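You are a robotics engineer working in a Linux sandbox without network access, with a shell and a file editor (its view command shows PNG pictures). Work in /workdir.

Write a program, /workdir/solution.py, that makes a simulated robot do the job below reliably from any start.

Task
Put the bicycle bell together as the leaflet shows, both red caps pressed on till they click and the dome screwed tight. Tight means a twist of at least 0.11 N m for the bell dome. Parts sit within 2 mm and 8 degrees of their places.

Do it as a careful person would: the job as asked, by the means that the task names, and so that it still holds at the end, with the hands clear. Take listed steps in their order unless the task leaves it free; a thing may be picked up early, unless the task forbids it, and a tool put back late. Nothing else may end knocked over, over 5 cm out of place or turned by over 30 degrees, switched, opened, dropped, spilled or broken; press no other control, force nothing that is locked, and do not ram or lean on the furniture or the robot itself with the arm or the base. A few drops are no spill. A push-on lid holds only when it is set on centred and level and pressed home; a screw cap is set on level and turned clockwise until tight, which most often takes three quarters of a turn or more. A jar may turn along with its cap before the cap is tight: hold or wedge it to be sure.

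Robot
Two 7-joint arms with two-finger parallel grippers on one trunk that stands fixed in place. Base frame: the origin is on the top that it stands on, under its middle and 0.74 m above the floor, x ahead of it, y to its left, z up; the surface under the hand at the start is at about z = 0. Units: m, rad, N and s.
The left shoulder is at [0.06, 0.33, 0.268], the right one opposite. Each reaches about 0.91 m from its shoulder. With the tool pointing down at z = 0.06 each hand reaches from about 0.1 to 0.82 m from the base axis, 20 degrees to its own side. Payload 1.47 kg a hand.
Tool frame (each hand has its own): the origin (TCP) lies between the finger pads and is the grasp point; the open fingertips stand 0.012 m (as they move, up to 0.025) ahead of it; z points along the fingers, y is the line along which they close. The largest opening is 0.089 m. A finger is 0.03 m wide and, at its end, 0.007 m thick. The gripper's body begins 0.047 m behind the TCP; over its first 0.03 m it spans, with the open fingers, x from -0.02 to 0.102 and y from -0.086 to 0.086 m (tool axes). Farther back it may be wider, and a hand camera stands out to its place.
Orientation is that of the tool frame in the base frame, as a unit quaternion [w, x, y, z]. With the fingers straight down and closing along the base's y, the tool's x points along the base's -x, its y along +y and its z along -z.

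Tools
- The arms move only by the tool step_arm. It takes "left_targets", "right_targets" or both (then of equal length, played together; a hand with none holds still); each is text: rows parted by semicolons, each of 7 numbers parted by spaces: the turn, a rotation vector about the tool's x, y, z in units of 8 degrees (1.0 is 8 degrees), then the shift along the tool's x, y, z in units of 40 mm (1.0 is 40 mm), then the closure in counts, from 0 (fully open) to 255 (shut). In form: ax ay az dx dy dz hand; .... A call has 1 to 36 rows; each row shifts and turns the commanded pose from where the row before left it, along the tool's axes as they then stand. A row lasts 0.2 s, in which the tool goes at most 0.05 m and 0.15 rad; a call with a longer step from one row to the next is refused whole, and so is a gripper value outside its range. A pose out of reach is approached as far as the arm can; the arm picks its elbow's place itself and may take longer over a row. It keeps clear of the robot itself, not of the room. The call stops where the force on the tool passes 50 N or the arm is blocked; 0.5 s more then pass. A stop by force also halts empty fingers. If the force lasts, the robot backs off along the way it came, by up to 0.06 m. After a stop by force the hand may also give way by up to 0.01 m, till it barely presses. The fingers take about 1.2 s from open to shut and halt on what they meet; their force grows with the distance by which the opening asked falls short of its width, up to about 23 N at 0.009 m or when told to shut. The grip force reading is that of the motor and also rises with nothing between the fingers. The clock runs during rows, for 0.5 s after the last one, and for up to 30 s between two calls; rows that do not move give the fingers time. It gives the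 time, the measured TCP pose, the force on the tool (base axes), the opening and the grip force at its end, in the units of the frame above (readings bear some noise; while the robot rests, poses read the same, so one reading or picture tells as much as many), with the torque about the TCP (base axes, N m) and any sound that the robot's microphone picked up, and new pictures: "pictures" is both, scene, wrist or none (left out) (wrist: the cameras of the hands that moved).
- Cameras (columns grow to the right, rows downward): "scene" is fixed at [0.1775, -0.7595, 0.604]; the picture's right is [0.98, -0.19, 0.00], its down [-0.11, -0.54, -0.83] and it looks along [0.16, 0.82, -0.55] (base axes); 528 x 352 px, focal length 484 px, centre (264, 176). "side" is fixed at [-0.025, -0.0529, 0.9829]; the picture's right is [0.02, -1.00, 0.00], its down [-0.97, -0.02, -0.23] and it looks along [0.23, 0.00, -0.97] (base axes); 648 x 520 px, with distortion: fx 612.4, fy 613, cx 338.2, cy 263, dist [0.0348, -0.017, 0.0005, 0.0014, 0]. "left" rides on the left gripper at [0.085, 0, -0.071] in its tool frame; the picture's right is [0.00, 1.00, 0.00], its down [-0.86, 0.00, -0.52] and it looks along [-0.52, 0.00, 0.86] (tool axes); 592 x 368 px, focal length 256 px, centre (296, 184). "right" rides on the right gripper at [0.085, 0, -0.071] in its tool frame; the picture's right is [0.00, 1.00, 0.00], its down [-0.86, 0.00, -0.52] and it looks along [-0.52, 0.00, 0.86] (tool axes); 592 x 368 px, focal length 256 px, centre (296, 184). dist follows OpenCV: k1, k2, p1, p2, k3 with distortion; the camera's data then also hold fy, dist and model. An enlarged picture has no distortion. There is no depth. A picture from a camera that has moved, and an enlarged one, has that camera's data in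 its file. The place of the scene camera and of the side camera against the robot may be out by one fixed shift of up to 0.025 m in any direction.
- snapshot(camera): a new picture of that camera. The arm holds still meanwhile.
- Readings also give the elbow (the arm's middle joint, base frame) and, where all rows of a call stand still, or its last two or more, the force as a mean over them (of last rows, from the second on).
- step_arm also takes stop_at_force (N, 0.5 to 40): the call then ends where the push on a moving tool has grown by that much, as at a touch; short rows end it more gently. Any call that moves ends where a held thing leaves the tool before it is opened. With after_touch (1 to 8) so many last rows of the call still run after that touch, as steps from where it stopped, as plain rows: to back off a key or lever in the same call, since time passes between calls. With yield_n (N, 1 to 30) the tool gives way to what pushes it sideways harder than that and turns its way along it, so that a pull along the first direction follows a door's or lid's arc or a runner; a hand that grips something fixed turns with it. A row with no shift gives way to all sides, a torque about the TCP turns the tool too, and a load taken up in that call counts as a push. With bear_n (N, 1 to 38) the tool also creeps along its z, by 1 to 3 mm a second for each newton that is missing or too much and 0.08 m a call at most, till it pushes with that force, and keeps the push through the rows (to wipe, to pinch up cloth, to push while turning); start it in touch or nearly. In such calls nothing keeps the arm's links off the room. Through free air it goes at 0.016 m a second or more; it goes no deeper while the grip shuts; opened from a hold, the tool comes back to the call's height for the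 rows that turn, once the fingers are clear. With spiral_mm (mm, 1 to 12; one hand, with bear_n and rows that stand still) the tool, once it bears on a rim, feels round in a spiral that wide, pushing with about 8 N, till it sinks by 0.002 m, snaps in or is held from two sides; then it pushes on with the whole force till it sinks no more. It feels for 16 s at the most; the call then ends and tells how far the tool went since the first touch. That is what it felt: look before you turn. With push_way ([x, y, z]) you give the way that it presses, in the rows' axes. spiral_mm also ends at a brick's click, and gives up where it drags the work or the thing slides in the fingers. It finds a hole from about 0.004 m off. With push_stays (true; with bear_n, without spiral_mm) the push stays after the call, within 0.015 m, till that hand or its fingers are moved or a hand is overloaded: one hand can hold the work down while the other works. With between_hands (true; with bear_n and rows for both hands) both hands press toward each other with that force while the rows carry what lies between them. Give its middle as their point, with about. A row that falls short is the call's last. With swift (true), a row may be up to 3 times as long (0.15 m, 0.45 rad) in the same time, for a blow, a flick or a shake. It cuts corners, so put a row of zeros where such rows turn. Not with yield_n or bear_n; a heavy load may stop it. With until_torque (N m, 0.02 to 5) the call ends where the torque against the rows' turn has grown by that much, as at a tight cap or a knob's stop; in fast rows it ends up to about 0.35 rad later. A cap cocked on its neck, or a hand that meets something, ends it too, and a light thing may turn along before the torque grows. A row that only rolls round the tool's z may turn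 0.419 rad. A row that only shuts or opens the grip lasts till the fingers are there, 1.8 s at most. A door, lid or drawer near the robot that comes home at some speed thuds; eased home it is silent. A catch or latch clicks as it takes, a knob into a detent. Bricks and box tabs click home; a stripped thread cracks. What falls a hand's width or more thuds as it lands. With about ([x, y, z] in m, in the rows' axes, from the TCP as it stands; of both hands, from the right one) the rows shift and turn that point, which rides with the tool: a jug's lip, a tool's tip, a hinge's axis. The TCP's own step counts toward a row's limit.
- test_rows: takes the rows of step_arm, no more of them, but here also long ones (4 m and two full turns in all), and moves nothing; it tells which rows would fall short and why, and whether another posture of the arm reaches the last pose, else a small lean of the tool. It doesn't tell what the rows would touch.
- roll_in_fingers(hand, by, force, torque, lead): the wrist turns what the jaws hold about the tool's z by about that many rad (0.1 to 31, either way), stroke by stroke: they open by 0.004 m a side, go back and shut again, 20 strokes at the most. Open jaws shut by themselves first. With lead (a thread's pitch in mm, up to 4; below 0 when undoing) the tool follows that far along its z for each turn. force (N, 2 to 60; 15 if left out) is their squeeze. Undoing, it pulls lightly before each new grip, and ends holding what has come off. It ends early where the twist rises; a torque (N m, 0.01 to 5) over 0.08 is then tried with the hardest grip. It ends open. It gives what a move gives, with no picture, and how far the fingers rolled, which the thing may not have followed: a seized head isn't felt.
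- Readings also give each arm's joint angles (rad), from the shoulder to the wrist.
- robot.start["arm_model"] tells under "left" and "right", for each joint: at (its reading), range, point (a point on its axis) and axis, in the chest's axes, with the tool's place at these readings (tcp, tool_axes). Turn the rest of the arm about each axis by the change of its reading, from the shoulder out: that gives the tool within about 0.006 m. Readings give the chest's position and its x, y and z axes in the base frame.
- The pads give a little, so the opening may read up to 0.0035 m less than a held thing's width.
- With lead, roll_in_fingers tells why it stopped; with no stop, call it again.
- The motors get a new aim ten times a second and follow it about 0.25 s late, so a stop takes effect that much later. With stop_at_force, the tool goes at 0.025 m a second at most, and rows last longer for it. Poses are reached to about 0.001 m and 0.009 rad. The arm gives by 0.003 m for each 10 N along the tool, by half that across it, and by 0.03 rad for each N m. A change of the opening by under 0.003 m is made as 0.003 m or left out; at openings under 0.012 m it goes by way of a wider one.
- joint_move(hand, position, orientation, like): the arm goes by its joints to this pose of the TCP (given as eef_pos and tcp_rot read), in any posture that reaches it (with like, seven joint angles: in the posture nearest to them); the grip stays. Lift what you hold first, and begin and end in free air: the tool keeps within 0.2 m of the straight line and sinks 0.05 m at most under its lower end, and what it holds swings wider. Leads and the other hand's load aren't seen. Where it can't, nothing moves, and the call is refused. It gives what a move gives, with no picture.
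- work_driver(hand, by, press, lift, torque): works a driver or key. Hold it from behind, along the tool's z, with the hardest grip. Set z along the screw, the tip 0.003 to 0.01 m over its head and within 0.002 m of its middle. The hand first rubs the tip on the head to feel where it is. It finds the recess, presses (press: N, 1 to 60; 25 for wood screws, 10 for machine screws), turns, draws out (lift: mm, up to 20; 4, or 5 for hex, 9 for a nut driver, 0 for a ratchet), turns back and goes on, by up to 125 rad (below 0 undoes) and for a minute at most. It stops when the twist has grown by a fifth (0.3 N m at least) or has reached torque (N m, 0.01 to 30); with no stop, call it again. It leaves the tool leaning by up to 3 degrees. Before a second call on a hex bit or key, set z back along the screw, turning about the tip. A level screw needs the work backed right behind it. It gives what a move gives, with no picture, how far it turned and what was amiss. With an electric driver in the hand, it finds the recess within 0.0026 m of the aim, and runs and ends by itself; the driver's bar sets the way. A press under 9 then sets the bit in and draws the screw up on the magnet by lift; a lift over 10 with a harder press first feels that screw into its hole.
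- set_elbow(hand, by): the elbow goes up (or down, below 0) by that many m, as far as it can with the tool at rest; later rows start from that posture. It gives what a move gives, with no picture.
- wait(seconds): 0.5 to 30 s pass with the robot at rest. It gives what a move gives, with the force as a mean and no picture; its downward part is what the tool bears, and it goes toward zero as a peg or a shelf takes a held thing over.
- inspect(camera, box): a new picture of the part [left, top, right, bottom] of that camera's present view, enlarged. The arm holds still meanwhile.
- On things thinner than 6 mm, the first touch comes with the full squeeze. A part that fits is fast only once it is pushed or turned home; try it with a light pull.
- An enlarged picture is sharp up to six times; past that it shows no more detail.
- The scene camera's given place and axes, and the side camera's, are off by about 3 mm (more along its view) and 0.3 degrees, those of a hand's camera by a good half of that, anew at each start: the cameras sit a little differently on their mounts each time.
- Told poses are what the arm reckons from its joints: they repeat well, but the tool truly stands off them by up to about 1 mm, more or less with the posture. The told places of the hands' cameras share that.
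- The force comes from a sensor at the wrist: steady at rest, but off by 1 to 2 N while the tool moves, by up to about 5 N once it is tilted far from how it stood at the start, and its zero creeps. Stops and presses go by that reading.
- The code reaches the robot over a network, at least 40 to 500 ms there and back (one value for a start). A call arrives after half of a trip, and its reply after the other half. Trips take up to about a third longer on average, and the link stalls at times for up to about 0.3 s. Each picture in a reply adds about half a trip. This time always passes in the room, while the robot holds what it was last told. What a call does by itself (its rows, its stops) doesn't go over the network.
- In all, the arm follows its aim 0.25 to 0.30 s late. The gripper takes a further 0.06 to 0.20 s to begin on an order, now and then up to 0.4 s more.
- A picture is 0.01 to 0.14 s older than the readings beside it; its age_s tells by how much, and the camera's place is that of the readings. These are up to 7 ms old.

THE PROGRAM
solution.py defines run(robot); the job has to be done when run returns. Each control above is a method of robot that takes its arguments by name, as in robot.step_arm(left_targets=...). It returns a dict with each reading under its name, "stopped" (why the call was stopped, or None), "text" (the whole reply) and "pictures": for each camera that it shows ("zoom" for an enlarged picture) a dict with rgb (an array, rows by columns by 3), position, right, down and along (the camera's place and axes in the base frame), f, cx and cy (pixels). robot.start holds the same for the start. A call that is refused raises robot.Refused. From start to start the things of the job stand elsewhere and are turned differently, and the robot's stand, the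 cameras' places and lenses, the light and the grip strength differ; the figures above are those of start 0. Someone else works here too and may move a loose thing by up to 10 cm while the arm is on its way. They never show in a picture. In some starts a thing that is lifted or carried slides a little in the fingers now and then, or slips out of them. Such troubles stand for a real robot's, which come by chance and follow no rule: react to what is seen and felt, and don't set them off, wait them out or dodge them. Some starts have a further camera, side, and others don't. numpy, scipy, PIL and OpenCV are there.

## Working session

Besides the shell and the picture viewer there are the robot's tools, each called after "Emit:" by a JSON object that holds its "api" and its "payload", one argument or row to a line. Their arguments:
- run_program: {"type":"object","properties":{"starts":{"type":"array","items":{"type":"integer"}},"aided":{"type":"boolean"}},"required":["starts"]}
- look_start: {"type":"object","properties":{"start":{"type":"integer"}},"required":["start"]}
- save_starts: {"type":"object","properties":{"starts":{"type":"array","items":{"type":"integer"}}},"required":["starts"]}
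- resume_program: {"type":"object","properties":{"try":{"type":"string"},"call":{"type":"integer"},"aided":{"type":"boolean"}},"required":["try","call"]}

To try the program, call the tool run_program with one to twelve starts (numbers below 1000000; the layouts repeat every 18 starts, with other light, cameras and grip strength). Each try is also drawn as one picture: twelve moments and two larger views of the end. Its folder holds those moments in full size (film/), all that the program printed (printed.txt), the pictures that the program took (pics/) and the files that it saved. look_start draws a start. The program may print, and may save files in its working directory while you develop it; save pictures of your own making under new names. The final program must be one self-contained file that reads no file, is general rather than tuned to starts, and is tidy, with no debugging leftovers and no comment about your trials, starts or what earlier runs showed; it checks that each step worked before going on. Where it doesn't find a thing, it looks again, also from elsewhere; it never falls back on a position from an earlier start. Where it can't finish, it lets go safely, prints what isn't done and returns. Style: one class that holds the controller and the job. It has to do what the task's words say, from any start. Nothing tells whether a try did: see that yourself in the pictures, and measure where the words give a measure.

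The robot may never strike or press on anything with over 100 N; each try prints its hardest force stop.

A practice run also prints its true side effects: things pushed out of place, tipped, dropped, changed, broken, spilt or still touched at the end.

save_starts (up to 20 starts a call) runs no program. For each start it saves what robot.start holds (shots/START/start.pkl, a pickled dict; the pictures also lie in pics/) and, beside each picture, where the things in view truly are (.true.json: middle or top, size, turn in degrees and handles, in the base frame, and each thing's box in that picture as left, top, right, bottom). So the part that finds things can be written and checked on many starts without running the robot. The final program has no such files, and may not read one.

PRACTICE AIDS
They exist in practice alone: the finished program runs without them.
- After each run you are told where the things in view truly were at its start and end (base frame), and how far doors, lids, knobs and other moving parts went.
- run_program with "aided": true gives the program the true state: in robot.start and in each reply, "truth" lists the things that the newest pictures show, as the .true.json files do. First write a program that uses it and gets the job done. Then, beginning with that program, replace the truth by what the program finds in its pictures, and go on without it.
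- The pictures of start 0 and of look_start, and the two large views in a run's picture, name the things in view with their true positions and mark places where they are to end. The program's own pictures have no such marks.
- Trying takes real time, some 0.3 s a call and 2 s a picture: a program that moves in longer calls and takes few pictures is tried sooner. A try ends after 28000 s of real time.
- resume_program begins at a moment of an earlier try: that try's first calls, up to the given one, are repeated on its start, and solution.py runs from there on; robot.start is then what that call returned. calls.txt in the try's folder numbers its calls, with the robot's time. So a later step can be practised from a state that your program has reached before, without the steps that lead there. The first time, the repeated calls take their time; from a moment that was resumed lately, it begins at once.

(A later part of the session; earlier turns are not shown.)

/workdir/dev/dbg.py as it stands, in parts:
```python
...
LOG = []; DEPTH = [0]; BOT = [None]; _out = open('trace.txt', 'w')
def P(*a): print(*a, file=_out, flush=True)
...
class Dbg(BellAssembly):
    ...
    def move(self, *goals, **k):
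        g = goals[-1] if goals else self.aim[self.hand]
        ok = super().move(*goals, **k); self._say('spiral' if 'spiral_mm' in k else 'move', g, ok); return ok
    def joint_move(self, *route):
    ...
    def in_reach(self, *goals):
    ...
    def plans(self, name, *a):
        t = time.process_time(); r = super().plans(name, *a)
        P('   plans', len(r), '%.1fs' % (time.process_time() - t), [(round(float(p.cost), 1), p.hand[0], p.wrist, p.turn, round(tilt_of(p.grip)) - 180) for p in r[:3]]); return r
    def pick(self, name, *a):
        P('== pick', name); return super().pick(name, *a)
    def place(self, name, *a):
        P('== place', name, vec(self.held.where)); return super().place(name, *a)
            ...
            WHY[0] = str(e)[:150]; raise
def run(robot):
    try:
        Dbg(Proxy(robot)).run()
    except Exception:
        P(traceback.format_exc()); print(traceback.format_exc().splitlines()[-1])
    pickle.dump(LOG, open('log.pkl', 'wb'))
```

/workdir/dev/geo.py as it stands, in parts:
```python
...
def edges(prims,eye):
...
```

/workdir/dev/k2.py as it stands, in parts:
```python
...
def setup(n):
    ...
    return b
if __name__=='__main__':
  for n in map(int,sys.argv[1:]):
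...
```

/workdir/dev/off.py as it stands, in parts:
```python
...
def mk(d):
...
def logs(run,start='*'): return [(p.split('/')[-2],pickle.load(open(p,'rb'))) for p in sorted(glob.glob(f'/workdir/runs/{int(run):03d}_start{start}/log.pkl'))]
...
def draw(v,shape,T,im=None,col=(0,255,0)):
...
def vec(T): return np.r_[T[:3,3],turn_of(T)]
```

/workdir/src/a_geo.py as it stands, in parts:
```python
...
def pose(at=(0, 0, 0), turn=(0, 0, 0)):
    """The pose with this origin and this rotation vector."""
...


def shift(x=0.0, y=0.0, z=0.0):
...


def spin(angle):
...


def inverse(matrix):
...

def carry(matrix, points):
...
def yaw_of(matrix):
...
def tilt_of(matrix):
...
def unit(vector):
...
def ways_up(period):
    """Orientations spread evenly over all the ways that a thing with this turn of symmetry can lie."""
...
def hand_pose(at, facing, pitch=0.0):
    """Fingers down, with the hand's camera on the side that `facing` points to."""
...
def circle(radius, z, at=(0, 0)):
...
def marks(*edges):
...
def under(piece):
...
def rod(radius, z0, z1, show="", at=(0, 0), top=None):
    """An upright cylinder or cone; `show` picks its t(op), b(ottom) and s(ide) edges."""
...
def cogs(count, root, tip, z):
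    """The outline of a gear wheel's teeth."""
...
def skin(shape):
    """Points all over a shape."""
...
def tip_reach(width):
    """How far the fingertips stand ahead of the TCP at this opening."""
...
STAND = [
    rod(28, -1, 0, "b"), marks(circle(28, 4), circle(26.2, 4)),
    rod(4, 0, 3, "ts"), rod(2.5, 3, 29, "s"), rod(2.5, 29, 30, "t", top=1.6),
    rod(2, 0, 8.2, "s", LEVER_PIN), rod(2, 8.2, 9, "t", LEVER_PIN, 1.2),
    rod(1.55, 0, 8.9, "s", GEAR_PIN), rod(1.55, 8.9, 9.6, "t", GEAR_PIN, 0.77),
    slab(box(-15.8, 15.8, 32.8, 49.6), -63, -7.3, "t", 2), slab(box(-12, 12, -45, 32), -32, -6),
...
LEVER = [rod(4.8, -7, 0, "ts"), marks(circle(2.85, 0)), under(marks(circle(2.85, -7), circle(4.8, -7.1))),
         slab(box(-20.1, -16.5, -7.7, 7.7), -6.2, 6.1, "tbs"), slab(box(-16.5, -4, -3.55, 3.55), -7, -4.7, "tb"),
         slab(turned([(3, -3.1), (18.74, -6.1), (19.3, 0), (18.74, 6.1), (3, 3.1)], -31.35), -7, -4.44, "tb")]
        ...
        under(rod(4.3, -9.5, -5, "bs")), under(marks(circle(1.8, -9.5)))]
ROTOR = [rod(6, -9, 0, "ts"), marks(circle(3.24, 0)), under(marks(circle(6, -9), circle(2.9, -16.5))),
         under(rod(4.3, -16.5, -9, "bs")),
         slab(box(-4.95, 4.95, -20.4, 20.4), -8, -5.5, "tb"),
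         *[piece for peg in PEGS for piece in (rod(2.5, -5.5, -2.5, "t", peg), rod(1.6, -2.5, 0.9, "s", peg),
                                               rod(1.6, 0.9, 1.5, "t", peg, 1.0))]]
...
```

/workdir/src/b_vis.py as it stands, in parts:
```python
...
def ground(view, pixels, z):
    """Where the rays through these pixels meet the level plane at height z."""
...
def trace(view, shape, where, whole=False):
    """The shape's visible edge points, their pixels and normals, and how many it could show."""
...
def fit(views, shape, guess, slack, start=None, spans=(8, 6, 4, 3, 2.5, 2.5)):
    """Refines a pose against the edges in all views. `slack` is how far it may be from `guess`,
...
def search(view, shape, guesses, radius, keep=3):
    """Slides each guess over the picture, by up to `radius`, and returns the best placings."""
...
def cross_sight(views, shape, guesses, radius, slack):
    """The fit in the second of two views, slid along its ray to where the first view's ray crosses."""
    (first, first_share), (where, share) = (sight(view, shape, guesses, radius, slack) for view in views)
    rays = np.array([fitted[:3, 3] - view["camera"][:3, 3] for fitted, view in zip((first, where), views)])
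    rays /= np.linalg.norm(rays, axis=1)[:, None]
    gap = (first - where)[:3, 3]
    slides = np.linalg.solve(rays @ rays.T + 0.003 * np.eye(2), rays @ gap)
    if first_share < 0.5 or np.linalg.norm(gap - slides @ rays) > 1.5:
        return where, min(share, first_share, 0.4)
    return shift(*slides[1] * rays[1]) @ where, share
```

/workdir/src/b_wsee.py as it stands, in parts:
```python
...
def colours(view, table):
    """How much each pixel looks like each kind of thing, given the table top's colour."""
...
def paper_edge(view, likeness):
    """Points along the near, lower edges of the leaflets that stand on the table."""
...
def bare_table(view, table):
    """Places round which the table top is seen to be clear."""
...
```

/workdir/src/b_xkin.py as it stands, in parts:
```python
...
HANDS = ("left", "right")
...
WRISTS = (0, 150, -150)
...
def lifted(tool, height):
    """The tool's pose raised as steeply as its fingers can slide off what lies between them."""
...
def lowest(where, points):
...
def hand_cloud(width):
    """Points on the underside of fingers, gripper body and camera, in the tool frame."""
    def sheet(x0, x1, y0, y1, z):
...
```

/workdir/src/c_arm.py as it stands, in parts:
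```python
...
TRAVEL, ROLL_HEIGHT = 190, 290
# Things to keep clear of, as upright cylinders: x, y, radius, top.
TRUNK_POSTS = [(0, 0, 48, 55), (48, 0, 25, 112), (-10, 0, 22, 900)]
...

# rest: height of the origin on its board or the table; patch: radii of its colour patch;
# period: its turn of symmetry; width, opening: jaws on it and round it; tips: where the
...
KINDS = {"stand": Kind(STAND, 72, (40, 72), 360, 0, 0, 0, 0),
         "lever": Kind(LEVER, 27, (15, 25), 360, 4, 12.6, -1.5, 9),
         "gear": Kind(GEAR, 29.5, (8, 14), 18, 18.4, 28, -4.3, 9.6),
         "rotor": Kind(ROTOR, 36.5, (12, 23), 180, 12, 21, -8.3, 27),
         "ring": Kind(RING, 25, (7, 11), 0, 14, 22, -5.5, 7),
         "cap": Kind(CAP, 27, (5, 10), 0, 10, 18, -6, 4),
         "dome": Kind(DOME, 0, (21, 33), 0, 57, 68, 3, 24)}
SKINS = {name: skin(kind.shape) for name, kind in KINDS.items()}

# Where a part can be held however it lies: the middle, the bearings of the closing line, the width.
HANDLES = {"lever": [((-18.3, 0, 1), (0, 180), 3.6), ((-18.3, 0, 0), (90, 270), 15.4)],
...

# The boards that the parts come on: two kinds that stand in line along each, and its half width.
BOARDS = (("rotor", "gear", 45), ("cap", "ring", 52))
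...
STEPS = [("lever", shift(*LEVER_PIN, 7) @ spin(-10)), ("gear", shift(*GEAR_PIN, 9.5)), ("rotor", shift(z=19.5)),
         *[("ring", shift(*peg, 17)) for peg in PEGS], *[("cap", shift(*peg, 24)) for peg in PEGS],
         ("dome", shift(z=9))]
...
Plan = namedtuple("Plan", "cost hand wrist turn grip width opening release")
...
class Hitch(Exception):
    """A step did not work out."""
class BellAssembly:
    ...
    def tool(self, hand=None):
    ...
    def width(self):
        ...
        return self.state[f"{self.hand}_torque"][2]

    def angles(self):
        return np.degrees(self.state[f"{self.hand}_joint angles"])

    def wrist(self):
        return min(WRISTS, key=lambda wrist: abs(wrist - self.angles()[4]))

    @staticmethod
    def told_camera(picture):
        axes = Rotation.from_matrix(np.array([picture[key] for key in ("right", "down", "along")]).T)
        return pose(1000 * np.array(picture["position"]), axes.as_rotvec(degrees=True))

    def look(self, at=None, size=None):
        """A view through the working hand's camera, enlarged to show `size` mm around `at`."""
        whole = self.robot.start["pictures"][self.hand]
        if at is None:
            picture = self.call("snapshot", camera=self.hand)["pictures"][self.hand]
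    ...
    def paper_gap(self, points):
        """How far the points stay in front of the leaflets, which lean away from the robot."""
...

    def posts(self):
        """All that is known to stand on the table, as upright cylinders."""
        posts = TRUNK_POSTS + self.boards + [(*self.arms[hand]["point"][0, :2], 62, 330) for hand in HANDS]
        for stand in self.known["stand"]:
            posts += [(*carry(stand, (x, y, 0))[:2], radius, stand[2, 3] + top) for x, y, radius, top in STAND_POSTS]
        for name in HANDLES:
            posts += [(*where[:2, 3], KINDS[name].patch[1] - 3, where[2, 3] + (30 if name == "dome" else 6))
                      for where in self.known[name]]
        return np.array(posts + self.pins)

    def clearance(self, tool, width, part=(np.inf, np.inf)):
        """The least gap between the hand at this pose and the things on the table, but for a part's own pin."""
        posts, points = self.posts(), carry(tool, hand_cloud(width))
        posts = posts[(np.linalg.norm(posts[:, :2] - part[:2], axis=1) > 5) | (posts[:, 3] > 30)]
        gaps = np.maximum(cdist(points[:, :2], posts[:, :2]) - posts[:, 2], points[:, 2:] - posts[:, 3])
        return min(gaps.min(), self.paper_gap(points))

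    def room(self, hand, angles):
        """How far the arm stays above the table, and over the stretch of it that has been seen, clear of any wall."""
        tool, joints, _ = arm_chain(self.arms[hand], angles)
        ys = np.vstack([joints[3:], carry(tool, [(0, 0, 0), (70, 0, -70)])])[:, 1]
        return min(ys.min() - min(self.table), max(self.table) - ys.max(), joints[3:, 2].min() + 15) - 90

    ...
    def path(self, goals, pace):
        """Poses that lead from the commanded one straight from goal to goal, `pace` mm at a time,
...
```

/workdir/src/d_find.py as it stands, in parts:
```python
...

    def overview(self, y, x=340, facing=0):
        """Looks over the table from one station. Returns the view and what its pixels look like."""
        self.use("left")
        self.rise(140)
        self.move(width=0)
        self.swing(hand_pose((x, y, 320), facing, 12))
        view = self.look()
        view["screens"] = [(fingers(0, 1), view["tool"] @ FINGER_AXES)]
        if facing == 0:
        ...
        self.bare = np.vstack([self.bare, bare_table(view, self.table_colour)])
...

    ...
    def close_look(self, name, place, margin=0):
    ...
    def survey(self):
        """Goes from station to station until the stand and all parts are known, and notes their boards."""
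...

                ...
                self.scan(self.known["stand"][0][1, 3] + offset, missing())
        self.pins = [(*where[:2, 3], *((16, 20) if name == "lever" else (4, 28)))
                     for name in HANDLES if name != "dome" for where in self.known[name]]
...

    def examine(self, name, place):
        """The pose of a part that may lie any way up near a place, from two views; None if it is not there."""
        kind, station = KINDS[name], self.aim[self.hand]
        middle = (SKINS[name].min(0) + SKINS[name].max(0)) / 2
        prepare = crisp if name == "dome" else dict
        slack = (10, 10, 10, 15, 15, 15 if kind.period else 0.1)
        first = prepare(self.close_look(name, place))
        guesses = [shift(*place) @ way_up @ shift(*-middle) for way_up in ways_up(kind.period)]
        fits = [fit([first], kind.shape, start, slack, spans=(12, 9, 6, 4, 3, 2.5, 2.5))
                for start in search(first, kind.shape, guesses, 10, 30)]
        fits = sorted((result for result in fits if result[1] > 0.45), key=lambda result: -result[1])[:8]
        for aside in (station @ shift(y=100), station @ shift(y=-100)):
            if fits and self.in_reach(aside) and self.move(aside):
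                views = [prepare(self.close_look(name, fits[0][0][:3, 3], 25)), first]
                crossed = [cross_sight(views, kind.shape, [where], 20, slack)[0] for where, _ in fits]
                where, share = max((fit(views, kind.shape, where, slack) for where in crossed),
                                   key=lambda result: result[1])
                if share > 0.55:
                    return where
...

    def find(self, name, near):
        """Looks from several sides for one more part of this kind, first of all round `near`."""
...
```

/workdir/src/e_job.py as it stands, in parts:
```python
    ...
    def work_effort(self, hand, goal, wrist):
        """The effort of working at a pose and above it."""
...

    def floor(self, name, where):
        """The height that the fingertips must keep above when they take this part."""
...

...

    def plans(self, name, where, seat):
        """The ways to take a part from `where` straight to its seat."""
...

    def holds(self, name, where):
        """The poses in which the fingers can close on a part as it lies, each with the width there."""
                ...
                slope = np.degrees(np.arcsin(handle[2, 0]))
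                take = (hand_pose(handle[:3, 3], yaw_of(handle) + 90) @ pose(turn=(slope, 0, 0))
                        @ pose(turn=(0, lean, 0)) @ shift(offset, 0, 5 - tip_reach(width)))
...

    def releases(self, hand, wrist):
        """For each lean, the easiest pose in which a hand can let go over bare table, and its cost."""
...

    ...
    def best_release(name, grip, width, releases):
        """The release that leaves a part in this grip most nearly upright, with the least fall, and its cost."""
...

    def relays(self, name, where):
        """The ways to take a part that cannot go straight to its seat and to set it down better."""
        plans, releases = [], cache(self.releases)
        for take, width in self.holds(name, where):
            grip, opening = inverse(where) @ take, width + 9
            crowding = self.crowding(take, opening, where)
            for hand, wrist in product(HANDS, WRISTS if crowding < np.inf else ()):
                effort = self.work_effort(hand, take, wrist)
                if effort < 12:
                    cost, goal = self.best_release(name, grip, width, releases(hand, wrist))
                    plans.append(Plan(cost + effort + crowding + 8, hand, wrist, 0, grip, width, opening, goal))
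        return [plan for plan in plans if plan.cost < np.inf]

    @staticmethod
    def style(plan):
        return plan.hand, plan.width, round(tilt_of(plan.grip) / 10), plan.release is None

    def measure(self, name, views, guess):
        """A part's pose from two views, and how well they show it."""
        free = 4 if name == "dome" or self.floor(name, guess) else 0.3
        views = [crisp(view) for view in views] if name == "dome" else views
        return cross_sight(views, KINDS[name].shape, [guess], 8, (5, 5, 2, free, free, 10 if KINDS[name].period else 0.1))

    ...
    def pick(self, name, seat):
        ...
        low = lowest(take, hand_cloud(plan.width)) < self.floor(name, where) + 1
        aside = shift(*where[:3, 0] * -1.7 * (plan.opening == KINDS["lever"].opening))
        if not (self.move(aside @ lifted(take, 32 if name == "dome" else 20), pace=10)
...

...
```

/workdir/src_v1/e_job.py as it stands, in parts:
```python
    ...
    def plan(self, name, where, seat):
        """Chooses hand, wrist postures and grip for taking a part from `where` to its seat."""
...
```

View /workdir/v/a.png

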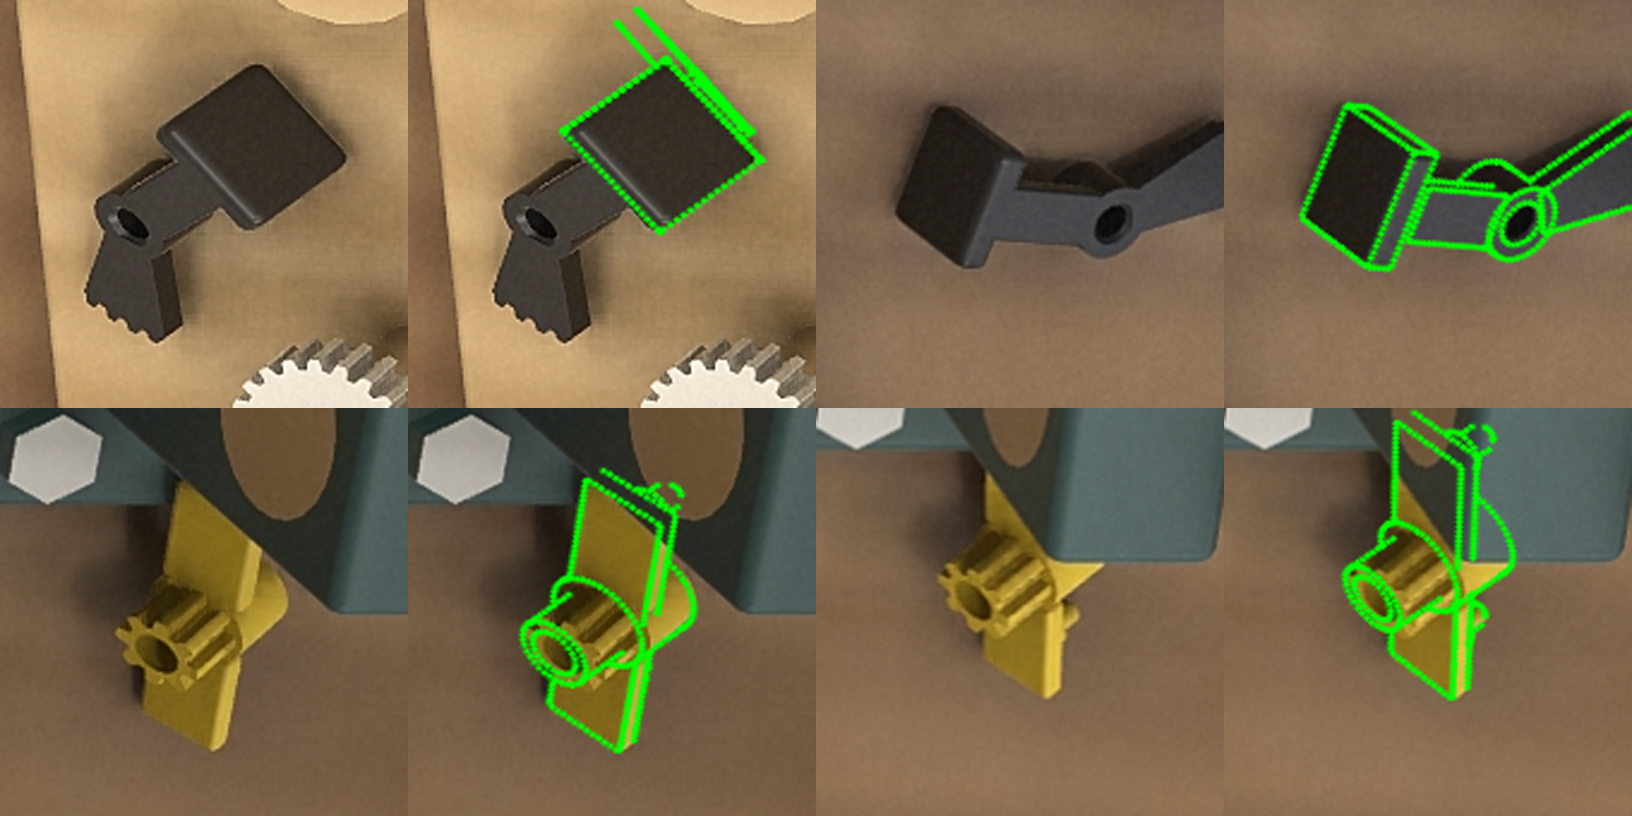

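```bash
cd /workdir/dev; cat > t11.py <<'E'
from off import *
L=logs(27,203)[0][1]; V=[mk(L[i]) for i in (80,84)]
st=shift(235.3,-60.2,71.5)
for v in V: v['screens'].append((STAND,st))
sl=(10,10,10,15,15,15); middle=np.array([0,0,-7.5])
G=[shift(*ground(V[0],(290,190),10))@w@shift(*-middle) for w in ways_up(180)]
T=max((fit(V[:1],ROTOR,s,sl) for s in search(V[0],ROTOR,G,10,30)),key=lambda r:r[1])[0]
T,q=cross_sight(V[::-1],ROTOR,[T],20,sl); T,q=fit(V,ROTOR,T,sl); print(vec(T),tilt_of(T),q)
base=[p for p in ROTOR if 'under' not in p]; R=[]
for zb,root,tip,ph in product((-16.5,-15.5),(3,3.4,3.8),(4.6,5,5.4),(0,11,22,33)):
    c=cogs(8,root,tip,zb)['edges']; c=np.hstack([carry(spin(ph),c[:,:3]),carry(spin(ph),c[:,3:])])
    S=base+[under(marks(c,circle(2.7,zb))),rod(root,zb,-8)]
    W,q=fit(V,S,T,sl); R.append((q,zb,root,tip,ph,tilt_of(W),W,S))
R.sort(key=lambda r:-r[0])
for r in R[:6]: print(np.round(r[:6],2),lowest(r[6],SKINS['rotor']))
O=[cv2.resize(x[110:280,210:380],None,fx=2.4,fy=2.4,interpolation=cv2.INTER_CUBIC) for v in V for x in (v['rgb'],draw(v,R[0][7],R[0][6]))]
v=mk(logs(27,200)[0][1][30]); middle=(SKINS['lever'].min(0)+SKINS['lever'].max(0))/2
G=[shift(*ground(v,(296,184),20))@w@shift(*-middle) for w in ways_up(360)]
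F=[(*fit([v],LEVER,s,sl,spans=(12,9,6,4,3,2.5,2.5)),k) for k,s in enumerate(search(v,LEVER,G,10,200))]
F=sorted([(q,len(trace(v,LEVER,T)[0]),tilt_of(T),k) for T,q,k in F],key=lambda r:-r[0]*r[1]**.5); print(np.round(F[:6],2))
sheet(O,['']*4,4,scale=1)
E
python3 t11.py
```

```text
[194.14 -36.41   7.38  93.56 -92.33  76.76] 113.92007581459472 0.7352941176470589
[  0.8 -15.5   3.    5.    0.  115. ] -0.992081240454711
[  0.8  -15.5    3.     5.    33.   114.65] -0.7643011956514227
[  0.79 -15.5    3.4    5.     0.   114.45] -0.8717160301615694
[  0.78 -15.5    3.8    5.4   33.   113.62] -0.5041183983518147
[  0.78 -15.5    3.8    4.6    0.   114.29] -0.4785180199672556
[  0.78 -15.5    3.4    4.6    0.   114.51] -0.5292801868331196
[[  0.83 355.   160.61  61.  ]
 [  0.8  313.    49.66  13.  ]
 [  0.78 310.    89.72   5.  ]
 [  0.75 320.    89.99  99.  ]
 [  0.85 249.   132.32 180.  ]
 [  0.67 353.   132.84 104.  ]]
```

View /workdir/v/a.png

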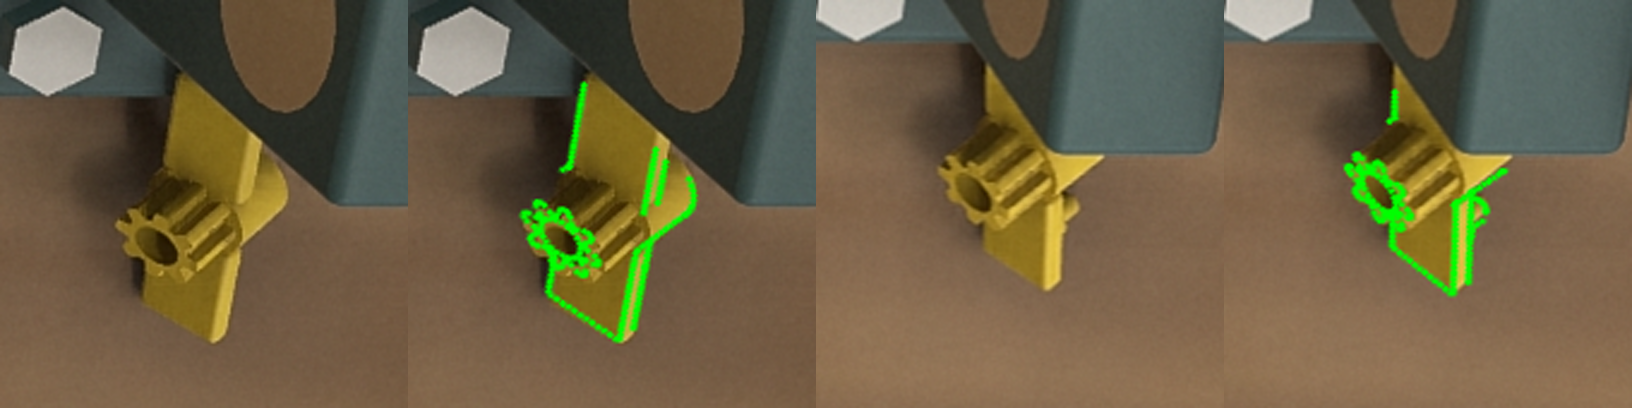

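```bash
cd /workdir; python3 - <<'E'
def sub(f,a,b,n=1):
    s=open(f).read(); assert s.count(a)>=1,(f,a); open(f,'w').write(s.replace(a,b) if n==0 else s.replace(a,b,n))
def between(f,a,b,new):
    s=open(f).read(); i=s.index(a); j=s.index(b,i) if b else len(s); open(f,'w').write(s[:i]+new+s[j:])
g='src/a_geo.py'
sub(g,'''under(marks(circle(6, -9), circle(2.9, -16.5))),
         under(rod(4.3, -16.5, -9, "bs")),
''','''under(marks(circle(2.7, -16))),
         under(rod(4.4, -15.9, -9, "s")), under(cogs(8, 3.5, 5.2, -16)),
''')
d='src/d_find.py'
between(d,'    def examine(','    def find(','''    def examine(self, name, place):
        """The pose of a part that may lie any way up near a place, from two views; None if it is not there."""
        kind, station = KINDS[name], self.aim[self.hand]
        middle = (SKINS[name].min(0) + SKINS[name].max(0)) / 2
        prepare = crisp if name == "dome" else dict
        slack = (10, 10, 10, 15, 15, 15 if kind.period else 0.1)
        first = prepare(self.close_look(name, place))
        guesses = [shift(*place) @ way_up @ shift(*-middle) for way_up in ways_up(kind.period)]
        fits = fullest([first], kind.shape, search(first, kind.shape, guesses, 10, 120), slack)[:12]
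        for aside in (station @ shift(y=100), station @ shift(y=-100)):
            if fits and self.in_reach(aside) and self.move(aside):
                views = [prepare(self.close_look(name, fits[0][:3, 3], 25)), first]
                crossed = [cross_sight(views, kind.shape, [where], 20, slack)[0] for where in fits]
                for where in fullest(views, kind.shape, crossed, slack):
                    return where
        return None

''')
open('src/b_vis.py','a').write('''
def fullest(views, shape, starts, slack):
    """The distinct good fits from these starts, those that explain most of the views first."""
    fits = [fit(views, shape, start, slack, spans=(12, 9, 6, 4, 3, 2.5, 2.5)) for start in starts]
    fits.sort(key=lambda result: -result[1] ** 3 * sum(len(trace(view, shape, result[0])[0]) for view in views))
    distinct = []
    for where, share in fits:
        if share > 0.55 and all(np.abs(where - other)[:3, :3].max() > 0.2 for other in distinct):
            distinct.append(where)
    return distinct

''')
sub('src/b_vis.py','''@ where, share


def fullest''','''@ where, share


def fullest''') if False else None
b='dev/dbg.py'
sub(b,'''    def pick(self, name, *a):
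        P('== pick', name); return super().pick(name, *a)
''','''    def relays(self, name, where):
        t = time.process_time(); r = super().relays(name, where)
        P('   relays', len(r), '%.1fs' % (time.process_time() - t), [(round(float(p.cost), 1), p.hand[0], p.wrist, p.width, 'lean', round(180 - tilt_of(where @ p.grip)), round(180 - tilt_of(p.release)), 'tilt', round(tilt_of(where)), round(tilt_of(p.release @ inverse(p.grip))), 'fall', round(lowest(p.release @ inverse(p.grip), SKINS[name]))) for p in sorted(r, key=lambda p: p.cost)[:2]]); return r
    def examine(self, name, place):
        DEPTH[0] += 1; n = len(LOG)
        try: r = super().examine(name, place)
        finally: DEPTH[0] -= 1
        P('   EXAMINE', name, place.round(), f'v{n}-{len(LOG) - 1}', *(['none'] if r is None else [r[:3, 3], 'yaw %.0f tilt %.0f low %.1f' % (yaw_of(r), tilt_of(r), lowest(r, SKINS[name]))]))
        if r is not None:
            for d in LOG[n:]:
                v = {**d, 'screens': [], 'soft': cv2.GaussianBlur(np.sqrt(np.float32(d['rgb']) + 4), (0, 0), 1)}
                d['fits'].append((name, r, 0, np.float32(trace(v, KINDS[name].shape, r)[1]), []))
        return r
    def set_down(self):
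        n, w, p = self.held
        P('== SETDOWN', n, *([] if p.release is None else [p.release[:3, 3].round(), 'w', p.width, 'lean', round(180 - tilt_of(p.release)), 'tilt', round(tilt_of(p.release @ w)), 'fall', round(lowest(p.release @ w, SKINS[n]))])); return super().set_down()
    def fit_part(self, name, seat):
        self.pending = int(RNG.integers(2)) if RNG.random() < DROP.get(name, 0) else None
        return super().fit_part(name, seat)
    def pick(self, name, *a):
        P('== pick', name); return super().pick(name, *a)
''')
sub(b,'''        g = goals[-1] if goals else self.aim[self.hand]
''','''        if getattr(self, 'pending', None) is not None and self.held and k.get('pace') == 20:
            self.pending -= 1
            if self.pending < 0:
                self.pending = None; path = self.path(goals, 20); path = path[1:1 + int(RNG.integers(1, len(path)))]
                self.move(*path, pace=21); name, self.held, self.last_seen = self.held.name, None, self.tool()[:3, 3]
                self.move(width=self.width() + 8); P('DROPPED', name, self.tool()[:3, 3].round()); raise Hitch('test drop')
        g = goals[-1] if goals else self.aim[self.hand]
''')
sub(b,'''def run(robot):
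    try:''','''DROP = {}
def run(robot):
    global RNG
    RNG = np.random.default_rng(int(np.asarray(robot.start['pictures']['left']['rgb']).sum()))
    try:''')
sub(b,"sorted" if False else "for p in r[:3]]); return r","for p in sorted(r, key=lambda p: p.cost)[:3]]); return r")
E
tail -25 src/b_vis.py | head -14; cd dev; cat > k4.py <<'E'
from k2 import *
import time
def prep(run,st):
    b=setup(st%18); L=logs(run,st)[0][1]
    for d in L:
        if d['name'] in('scan','overview') and d['f']<300:
            u=mk(d); tc=np.median(np.float32(u['rgb'][60:230]).reshape(-1,3),0)+4
            b.bare=np.vstack([b.bare,bare_table(u,tc)]); b.paper=np.vstack([b.paper,paper_edge(u,colours(u,tc)['paper'])])
            if len(b.bare)>500: break
    b.scan=lambda *a:None; b.survey(); return b
def rep(b,name,W):
    t=time.time(); seat=dict(STEPS)[name]
    W=shift(z=-lowest(W,SKINS[name]))@W
    d=b.plans(name,W,seat); t1=time.time()-t; r=b.relays(name,W)
    print(name,'tilt',round(tilt_of(W)),'direct',len(d),min([round(p.cost,1) for p in d],default=None),'%.0fs %.0fs'%(t1,time.time()-t),len(r))
    for p in sorted(r,key=lambda p:p.cost)[:2]: print('    ',round(p.cost,1),p.hand,p.wrist,p.width,'lean',round(180-tilt_of(W@p.grip)),round(180-tilt_of(p.release)),'tilt',round(tilt_of(p.release@inverse(p.grip))),'fall',round(lowest(p.release@inverse(p.grip),SKINS[name])),p.release[:3,3].round(),round(yaw_of(p.release)))
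if __name__=='__main__':
  for st in (217,229):
    b=prep(27,st); y=b.known['stand'][0][1,3]+60
    for h in HANDS:
        for w in WRISTS: print(h,w,[(round(180-tilt_of(g)),round(c,1),*g[:2,3].round().astype(int).tolist(),round(yaw_of(g))) for c,g in b.releases(h,w)])
    rep(b,'lever',shift(215,37+y)@spin(-105)@pose(turn=(0,-161,0)))
    rep(b,'gear',shift(330,y-20)@pose(turn=(0,180,0)))
    rep(b,'cap',shift(170,y-90)@pose(turn=(0,180,0)))
    rep(b,'ring',shift(170,y-90))
E
python3 k4.py
```

```text
def cross_sight(views, shape, guesses, radius, slack):
    """The fit in the second of two views, slid along its ray to where the first view's ray crosses."""
    (first, first_share), (where, share) = (sight(view, shape, guesses, radius, slack) for view in views)
    rays = np.array([fitted[:3, 3] - view["camera"][:3, 3] for fitted, view in zip((first, where), views)])
    rays /= np.linalg.norm(rays, axis=1)[:, None]
    gap = (first - where)[:3, 3]
    slides = np.linalg.solve(rays @ rays.T + 0.003 * np.eye(2), rays @ gap)
    if first_share < 0.5 or np.linalg.norm(gap - slides @ rays) > 1.5:
        return where, min(share, first_share, 0.4)
    return shift(*slides[1] * rays[1]) @ where, share


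left 0 [(0, np.float64(0.2), 316, 24, -45), (20, np.float64(0.4), 316, 32, -90), (40, np.float64(1.0), 337, -44, -90), (55, np.float64(2.5), 428, 326, 45), (65, np.float64(4.6), 227, 353, 135)]
left 150 [(0, np.float64(1.9), 316, 256, 135), (20, np.float64(1.6), 322, 18, 135), (40, np.float64(2.2), 384, 256, 0), (55, np.float64(2.9), 428, 326, 45)]
left -150 [(0, np.float64(0.9), 316, 24, 180), (20, np.float64(0.9), 322, 18, 135), (40, np.float64(1.0), 337, -44, -90), (55, np.float64(2.6), 267, 291, 135), (65, np.float64(3.8), 227, 353, 135)]
right 0 [(0, np.float64(0.2), 316, 24, 45), (20, np.float64(0.3), 373, 102, 45), (40, np.float64(0.9), 400, -244, 90), (55, np.float64(2.2), 428, 326, 45), (65, np.float64(4.6), 227, 353, 135)]
right 150 [(0, np.float64(1.0), 379, 108, -90), (20, np.float64(0.8), 316, 32, -90), (40, np.float64(1.6), 400, -244, 90), (55, np.float64(3.2), 428, 326, 45)]
right -150 [(0, np.float64(0.9), 316, 24, 180), (20, np.float64(1.0), 322, 30, -135), (40, np.float64(1.3), 400, -244, 90), (55, np.float64(7.6), 428, 326, 45)]
lever tilt 161 direct 0 None 0s 0s 0
gear tilt 180 direct 0 None 0s 22s 459
     37.1 right 0 20.6 lean 30 55 tilt 95 fall 16 [428. 326.  29.] 45
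     37.2 right 0 20.6 lean 30 55 tilt 95 fall 16 [428. 326.  29.] 45
cap tilt 180 direct 0 None 0s 20s 35
     42.0 left -150 10 lean 30 65 tilt 85 fall 23 [227. 353.  27.] 135
     42.1 right 0 10 lean 30 55 tilt 95 fall 21 [428. 326.  29.] 45
ring tilt 0 direct 36 8.7 1s 21s 24
     16.1 left 0 14 lean 15 0 tilt 15 fall 0 [316.  24.  28.] -45
     16.8 right -150 14 lean 15 0 tilt 15 fall 0 [316.  24.  28.] 180
left 0 [(0, np.float64(0.2), 358, 569, 45), (20, np.float64(0.2), 352, 563, 45), (40, np.float64(0.5), 358, 553, 90), (55, np.float64(0.9), 191, 753, 0), (65, np.float64(2.1), 195, 769, -45)]
left 150 [(0, np.float64(0.8), 358, 569, 180), (20, np.float64(0.8), 343, 499, -135), (40, np.float64(1.1), 358, 553, 90), (55, np.float64(1.6), 191, 753, 0), (65, np.float64(3.0), 272, 787, 0)]
left -150 [(0, np.float64(1.0), 211, 753, -90), (20, np.float64(1.1), 343, 487, 135), (40, np.float64(1.2), 195, 753, 0), (55, np.float64(1.3), 191, 753, 0), (65, np.float64(2.9), 272, 787, 0)]
right 0 [(0, np.float64(1.0), 400, 213, 90)]
right 150 []
right -150 []
lever tilt 161 direct 0 None 0s 0s 0
gear tilt 180 direct 0 None 0s 19s 221
     35.0 left 0 20.6 lean 30 65 tilt 85 fall 18 [195. 769.  27.] -45
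     35.6 left 0 20.6 lean 30 65 tilt 85 fall 18 [195. 769.  27.] -45
cap tilt 180 direct 0 None 0s 5s 1
     45.1 left 150 10 lean 30 65 tilt 85 fall 23 [272. 787.  27.] 0
ring tilt 0 direct 3 16.5 1s 6s 1
     24.6 left 150 14 lean 30 0 tilt 30 fall 0 [358. 569.  30.] 180
```

```bash
cd /workdir; sed -i 's/@ pose(turn=(slope, 0, 0))/@ pose(turn=(-slope, 0, 0))/' src/e_job.py; cd dev; cat > k5.py <<'E'
from k4 import *
b=prep(27,217)
W=shift(215,37)@spin(-105)@pose(turn=(0,-161,0)); W=shift(z=-lowest(W,SKINS['lever']))@W
print(W.round(2))
for take,w in b.holds('lever',W): print(w,round(180-tilt_of(take)),round(yaw_of(take)),take[:3,3].round(),[round(b.clearance(lifted(take,l),w+9,W[:2,3]),1) for l in (0,40)])
rep(b,'lever',W)
W=shift(215,37)@spin(-105)@pose(turn=(0,161,0)); rep(b,'lever',W)
W=shift(335,27)@spin(-15)@pose(turn=(90,0,0)); rep(b,'lever',W)
W=pose((194.14,-36.41,7.38),(93.56,-92.33,76.76)); rep(b,'rotor',W)
W=shift(z=-lowest(W,SKINS['rotor']))@W
for take,w in b.holds('rotor',W): print(w,round(180-tilt_of(take)),round(yaw_of(take)),take[:3,3].round(),[round(b.clearance(lifted(take,l),w+9,W[:2,3]),1) for l in (0,40)])
E
python3 k5.py
```

```text
[[  0.24   0.97   0.08 215.  ]
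 [  0.91  -0.26   0.31  37.  ]
 [  0.33   0.    -0.95  12.31]
 [  0.     0.     0.     1.  ]]
15.4 30 75 [211.  21.  30.] [np.float64(-3.3), np.float64(-3.3)]
15.4 15 75 [209.  15.  29.] [np.float64(-8.2), np.float64(-3.8)]
15.4 15 75 [212.  25.  29.] [np.float64(-2.0), np.float64(1.9)]
15.4 0 75 [208.  10.  26.] [np.float64(-18.1), np.float64(-3.7)]
15.4 0 75 [211.  20.  26.] [np.float64(-7.4), np.float64(2.4)]
15.4 20 75 [209.  14.  29.] [np.float64(-20.2), np.float64(2.1)]
15.4 15 -105 [209.  15.  29.] [np.float64(-15.7), np.float64(-2.0)]
15.4 0 -105 [211.  20.  26.] [np.float64(-7.4), np.float64(2.4)]
15.4 0 -105 [208.  10.  26.] [np.float64(-18.1), np.float64(-3.7)]
15.4 20 -105 [210.  17.  29.] [np.float64(-5.8), np.float64(-3.7)]
lever tilt 161 direct 0 None 0s 0s 0
lever tilt 161 direct 0 None 0s 0s 0
lever tilt 90 direct 0 None 0s 0s 0
rotor tilt 114 direct 0 None 0s 0s 0
40.8 34 -69 [185. -32.  36.] [np.float64(-24.3), np.float64(-12.0)]
40.8 22 -74 [184. -26.  34.] [np.float64(-16.7), np.float64(-6.0)]
40.8 17 -78 [184. -21.  31.] [np.float64(-9.0), np.float64(-0.4)]
40.8 17 -78 [186. -32.  31.] [np.float64(-12.8), np.float64(-4.7)]
40.8 17 -78 [188. -43.  31.] [np.float64(-22.9), np.float64(-10.2)]
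40.8 26 -84 [186. -36.  35.] [np.float64(-16.4), np.float64(-7.3)]
40.8 34 92 [185. -32.  36.] [np.float64(-14.4), np.float64(-5.4)]
40.8 22 97 [186. -38.  34.] [np.float64(-17.2), np.float64(-8.2)]
40.8 17 102 [188. -43.  31.] [np.float64(-22.9), np.float64(-10.2)]
40.8 17 102 [186. -32.  31.] [np.float64(-12.8), np.float64(-4.7)]
40.8 17 102 [184. -21.  31.] [np.float64(-9.0), np.float64(-0.4)]
40.8 26 108 [184. -28.  35.] [np.float64(-18.9), np.float64(-8.4)]
```

```bash
cd /workdir; python3 - <<'E'
def sub(f,a,b,n=1):
    s=open(f).read(); assert s.count(a)>=1,(f,a); open(f,'w').write(s.replace(a,b) if n==0 else s.replace(a,b,n))
def between(f,a,b,new):
    s=open(f).read(); i=s.index(a); j=s.index(b,i) if b else len(s); open(f,'w').write(s[:i]+new+s[j:])
c='src/c_arm.py'
between(c,'# Things to keep clear','# rest: height','''
# Something to keep clear of: an upright box with rounded corners, or without its halves a cylinder.
Post = namedtuple("Post", "x y radius top half_x half_y turn", defaults=(0, 0, 0))
TRUNK_POSTS = [Post(0, 0, 48, 55), Post(48, 0, 25, 112), Post(-10, 0, 22, 900)]
STAND_POSTS = [Post(0, 0, 29, 32), Post(-38, 1, 3, 14, 0, 6), Post(0, 41.2, 0, -7, 16, 8.5), Post(0, -6, 0, -6, 12, 39),
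               Post(0, 0, 0, -63, 32, 61.5), *[Post(x, y, 6, -58) for x in (-23, 23) for y in (-53, 53)]]

''')
between(c,'# Where a part can be held','# The boards that','')
sub(c,'SKINS = {name: skin(kind.shape) for name, kind in KINDS.items()}','SKINS = {name: skin(kind.shape) for name, kind in KINDS.items() if name != "stand"}')
between(c,'    def posts(','    def room(','''    def posts(self):
        """All that is known to stand on the table."""
        posts = TRUNK_POSTS + self.boards + [Post(*self.arms[hand]["point"][0, :2], 62, 330) for hand in HANDS]
        for stand in self.known["stand"]:
            posts += [Post(*carry(stand, (x, y, 0))[:2], radius, stand[2, 3] + top, half_x, half_y, yaw_of(stand))
                      for x, y, radius, top, half_x, half_y, _ in STAND_POSTS]
        for name in SKINS:
            posts += [Post(*where[:2, 3], KINDS[name].patch[1] - 3, where[2, 3] + (30 if name == "dome" else 6))
                      for where in self.known[name]]
        return posts

    def clearance(self, tool, width, own_pin=None):
        """The least gap between the hand at this pose and the things on the table."""
        x, y, radius, top, half_x, half_y, turn = np.array(self.posts() + [pin for pin in self.pins if pin != own_pin]).T
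        points = carry(tool, hand_cloud(width))
        local = (points[:, :1] - x + 1j * (points[:, 1:2] - y)) * np.exp(-1j * np.radians(turn))
        beside = np.hypot(np.maximum(abs(local.real) - half_x, 0), np.maximum(abs(local.imag) - half_y, 0)) - radius
        return min(np.maximum(beside, points[:, 2:] - top).min(), self.paper_gap(points))

''')
d='src/d_find.py'
sub(d,'HANDLES','SKINS',0)
between(d,'        self.pins = [','    def examine(','''        self.pins = [Post(*where[:2, 3], *((16, 20) if name == "lever" else (4, 28)))
                     for name in SKINS if name != "dome" for where in self.known[name]]
        for first, second, half in BOARDS:
            if self.known[first] and self.known[second]:
                start, middle = (np.mean(self.known[name], 0)[:2, 3] for name in (first, second))
                x, y = unit(middle - start)
                self.boards.append(Post(*middle + (14 * x, 14 * y), 1, 6, 90, half, np.degrees(np.arctan2(y, x))))

''')
e='src/e_job.py'
between(e,'    def floor(','    def plans(','''    def pin_of(self, where):
        """The pin of its board on which a part sits, or None if it lies loose."""
        return next((pin for pin in self.pins if np.hypot(*where[:2, 3] - pin[:2]) < 4 and tilt_of(where) < 10), None)

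    def floor(self, name, where):
        """The height that the fingertips must keep above when they take this part."""
        return 0 if self.pin_of(where) else lowest(where, SKINS[name]) + 0.5

    def crowding(self, take, opening, where):
        """The cost of taking a part at this pose for the lack of room round the hand."""
        gap = min(self.clearance(lifted(take, lift), opening, self.pin_of(where)) for lift in (0, 20, 45))
        return max(0, 20 - gap) / 5 + max(0, 3 - gap) if gap >= 1 else np.inf

''')
between(e,'    def holds(','    def releases(','''    def holds(self, name, where, facing, lean):
        """The poses, facing and leaning so, in which the fingers can close on a part as it lies,
        each with the width there and a cost for contacts that are askew or near the pads' edges."""
        points = carry(where, SKINS[name])
        low, high = points.min(0), points.max(0)
        corner = 14 * abs(np.sin(np.radians(lean)))
        for offset in range(-28, 29, 4):
            tips = hand_pose((low + high) / 2, facing, lean)
            tips[:3, 3] += offset * spin(facing)[:3, 0]
            tips[2, 3] = max(low[2] + 0.6, high[2] - 22) + corner
            x, y, z = carry(inverse(tips), points).T
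            bite = np.minimum(14.7 - np.abs(x), -0.5 - z)
            if bite.max() < 1:
                continue
            left, right = y[bite > -2.5].min(), y[bite > -2.5].max()
            sides = [(np.abs(y - side) < 0.7) & (bite > 1) for side in (left, right)]
            if all(side.any() for side in sides) and right - left > 3:
                skew = cdist(*(np.column_stack([x, z])[side] for side in sides)).min() / (right - left)
                cost = 20 * skew + max(0, 5 - min(bite[side].max() for side in sides))
                if skew < 0.4:
                    yield cost, tips @ shift(0, (left + right) / 2, -tip_reach(right - left)), round(right - left)

''')
between(e,'        plans, releases = [], cache','    @staticmethod\n    def style','''        plans, releases = [], cache(self.releases)
        for facing, lean in product(range(0, 360, 12), (-30, -15, 0, 15, 30)):
            effort = cache(lambda hand, wrist: self.work_effort(hand, take, wrist))
            for handicap, take, width in self.holds(name, where, facing, lean):
                grip, opening = inverse(where) @ take, width + 9
                handicap += 8 + self.crowding(take, opening, where)
                for hand, wrist in product(HANDS, WRISTS):
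                    if handicap < np.inf and effort(hand, wrist) < 12:
                        cost, goal = self.best_release(name, grip, width, releases(hand, wrist))
                        plans.append(Plan(cost + handicap + effort(hand, wrist), hand, wrist, 0, grip, width, opening, goal))
        return [plan for plan in plans if plan.cost < np.inf]

''')
sub(e,'(plan.opening == KINDS["lever"].opening))','(name == "lever" and plan.release is None))')
sub(e,'return plan.hand, plan.width, round','return plan.hand, round(plan.width / 4), round')
E
cd dev; cat > k5.py <<'E'
from k4 import *
b=prep(27,217)
rep(b,'lever',shift(215,37)@spin(-105)@pose(turn=(0,161,0)))
rep(b,'lever',shift(335,27)@spin(-15)@pose(turn=(0,161,0)))
rep(b,'lever',shift(335,27)@spin(-15)@pose(turn=(0,-9,0))@pose(turn=(90,0,0)))
rep(b,'rotor',pose((194.14,-36.41,7.38),(93.56,-92.33,76.76)))
rep(b,'rotor',shift(335,27)@pose(turn=(0,114,0)))
rep(b,'gear',shift(330,-20)@pose(turn=(0,180,0)))
rep(b,'gear',shift(330,-20)@pose(turn=(0,35,0)))
rep(b,'cap',shift(170,-90)@pose(turn=(0,180,0)))
rep(b,'cap',shift(330,-20)@pose(turn=(0,90,0)))
rep(b,'dome',shift(330,-20)@pose(turn=(0,180,0)))
E
python3 k5.py
```

```text
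lever tilt 161 direct 0 None 0s 20s 155
     45.5 right 0 16 lean 15 55 tilt 129 fall 2 [428. 326.  29.] 45
     46.2 right 0 16 lean 15 65 tilt 119 fall 0 [227. 353.  27.] 135
lever tilt 161 direct 0 None 0s 22s 1595
     37.3 left 0 42 lean 30 55 tilt 85 fall 15 [428. 326.  28.] 45
     37.7 left 0 42 lean 30 55 tilt 85 fall 11 [428. 326.  28.] 45
lever tilt 90 direct 0 None 0s 23s 2611
     17.9 left 0 41 lean 15 55 tilt 20 fall 6 [428. 326.  28.] 45
     18.2 left 0 43 lean 30 40 tilt 29 fall 3 [337. -44.  30.] -90
rotor tilt 114 direct 0 None 0s 4s 0
rotor tilt 114 direct 0 None 0s 24s 3011
     26.2 left 0 41 lean 0 65 tilt 49 fall 3 [227. 353.  26.] 135
     26.2 right 0 41 lean 0 65 tilt 49 fall 3 [227. 353.  26.] 135
gear tilt 180 direct 0 None 0s 22s 2424
     38.4 right 0 21 lean 30 55 tilt 95 fall 12 [428. 326.  29.] 45
     38.9 left -150 21 lean 30 65 tilt 85 fall 14 [227. 353.  27.] 135
gear tilt 35 direct 41 4.9 1s 23s 2789
     14.1 right 0 21 lean 0 20 tilt 18 fall 3 [373. 102.  30.] 45
     14.1 right 0 21 lean 0 20 tilt 18 fall 5 [373. 102.  30.] 45
cap tilt 180 direct 0 None 0s 20s 675
     42.4 left -150 10 lean 30 65 tilt 85 fall 19 [227. 353.  27.] 135
     42.5 right 0 10 lean 30 55 tilt 95 fall 17 [428. 326.  29.] 45
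cap tilt 90 direct 0 None 0s 23s 2610
     21.7 right 0 12 lean 0 55 tilt 42 fall 5 [428. 326.  29.] 45
     22.0 right 0 11 lean 0 55 tilt 37 fall 8 [428. 326.  29.] 45
dome tilt 180 direct 0 None 0s 29s 3299
     33.9 right 0 58 lean 30 65 tilt 85 fall 0 [227. 353.  47.] 135
     34.0 right 0 58 lean 30 65 tilt 85 fall 0 [227. 353.  43.] 135
```

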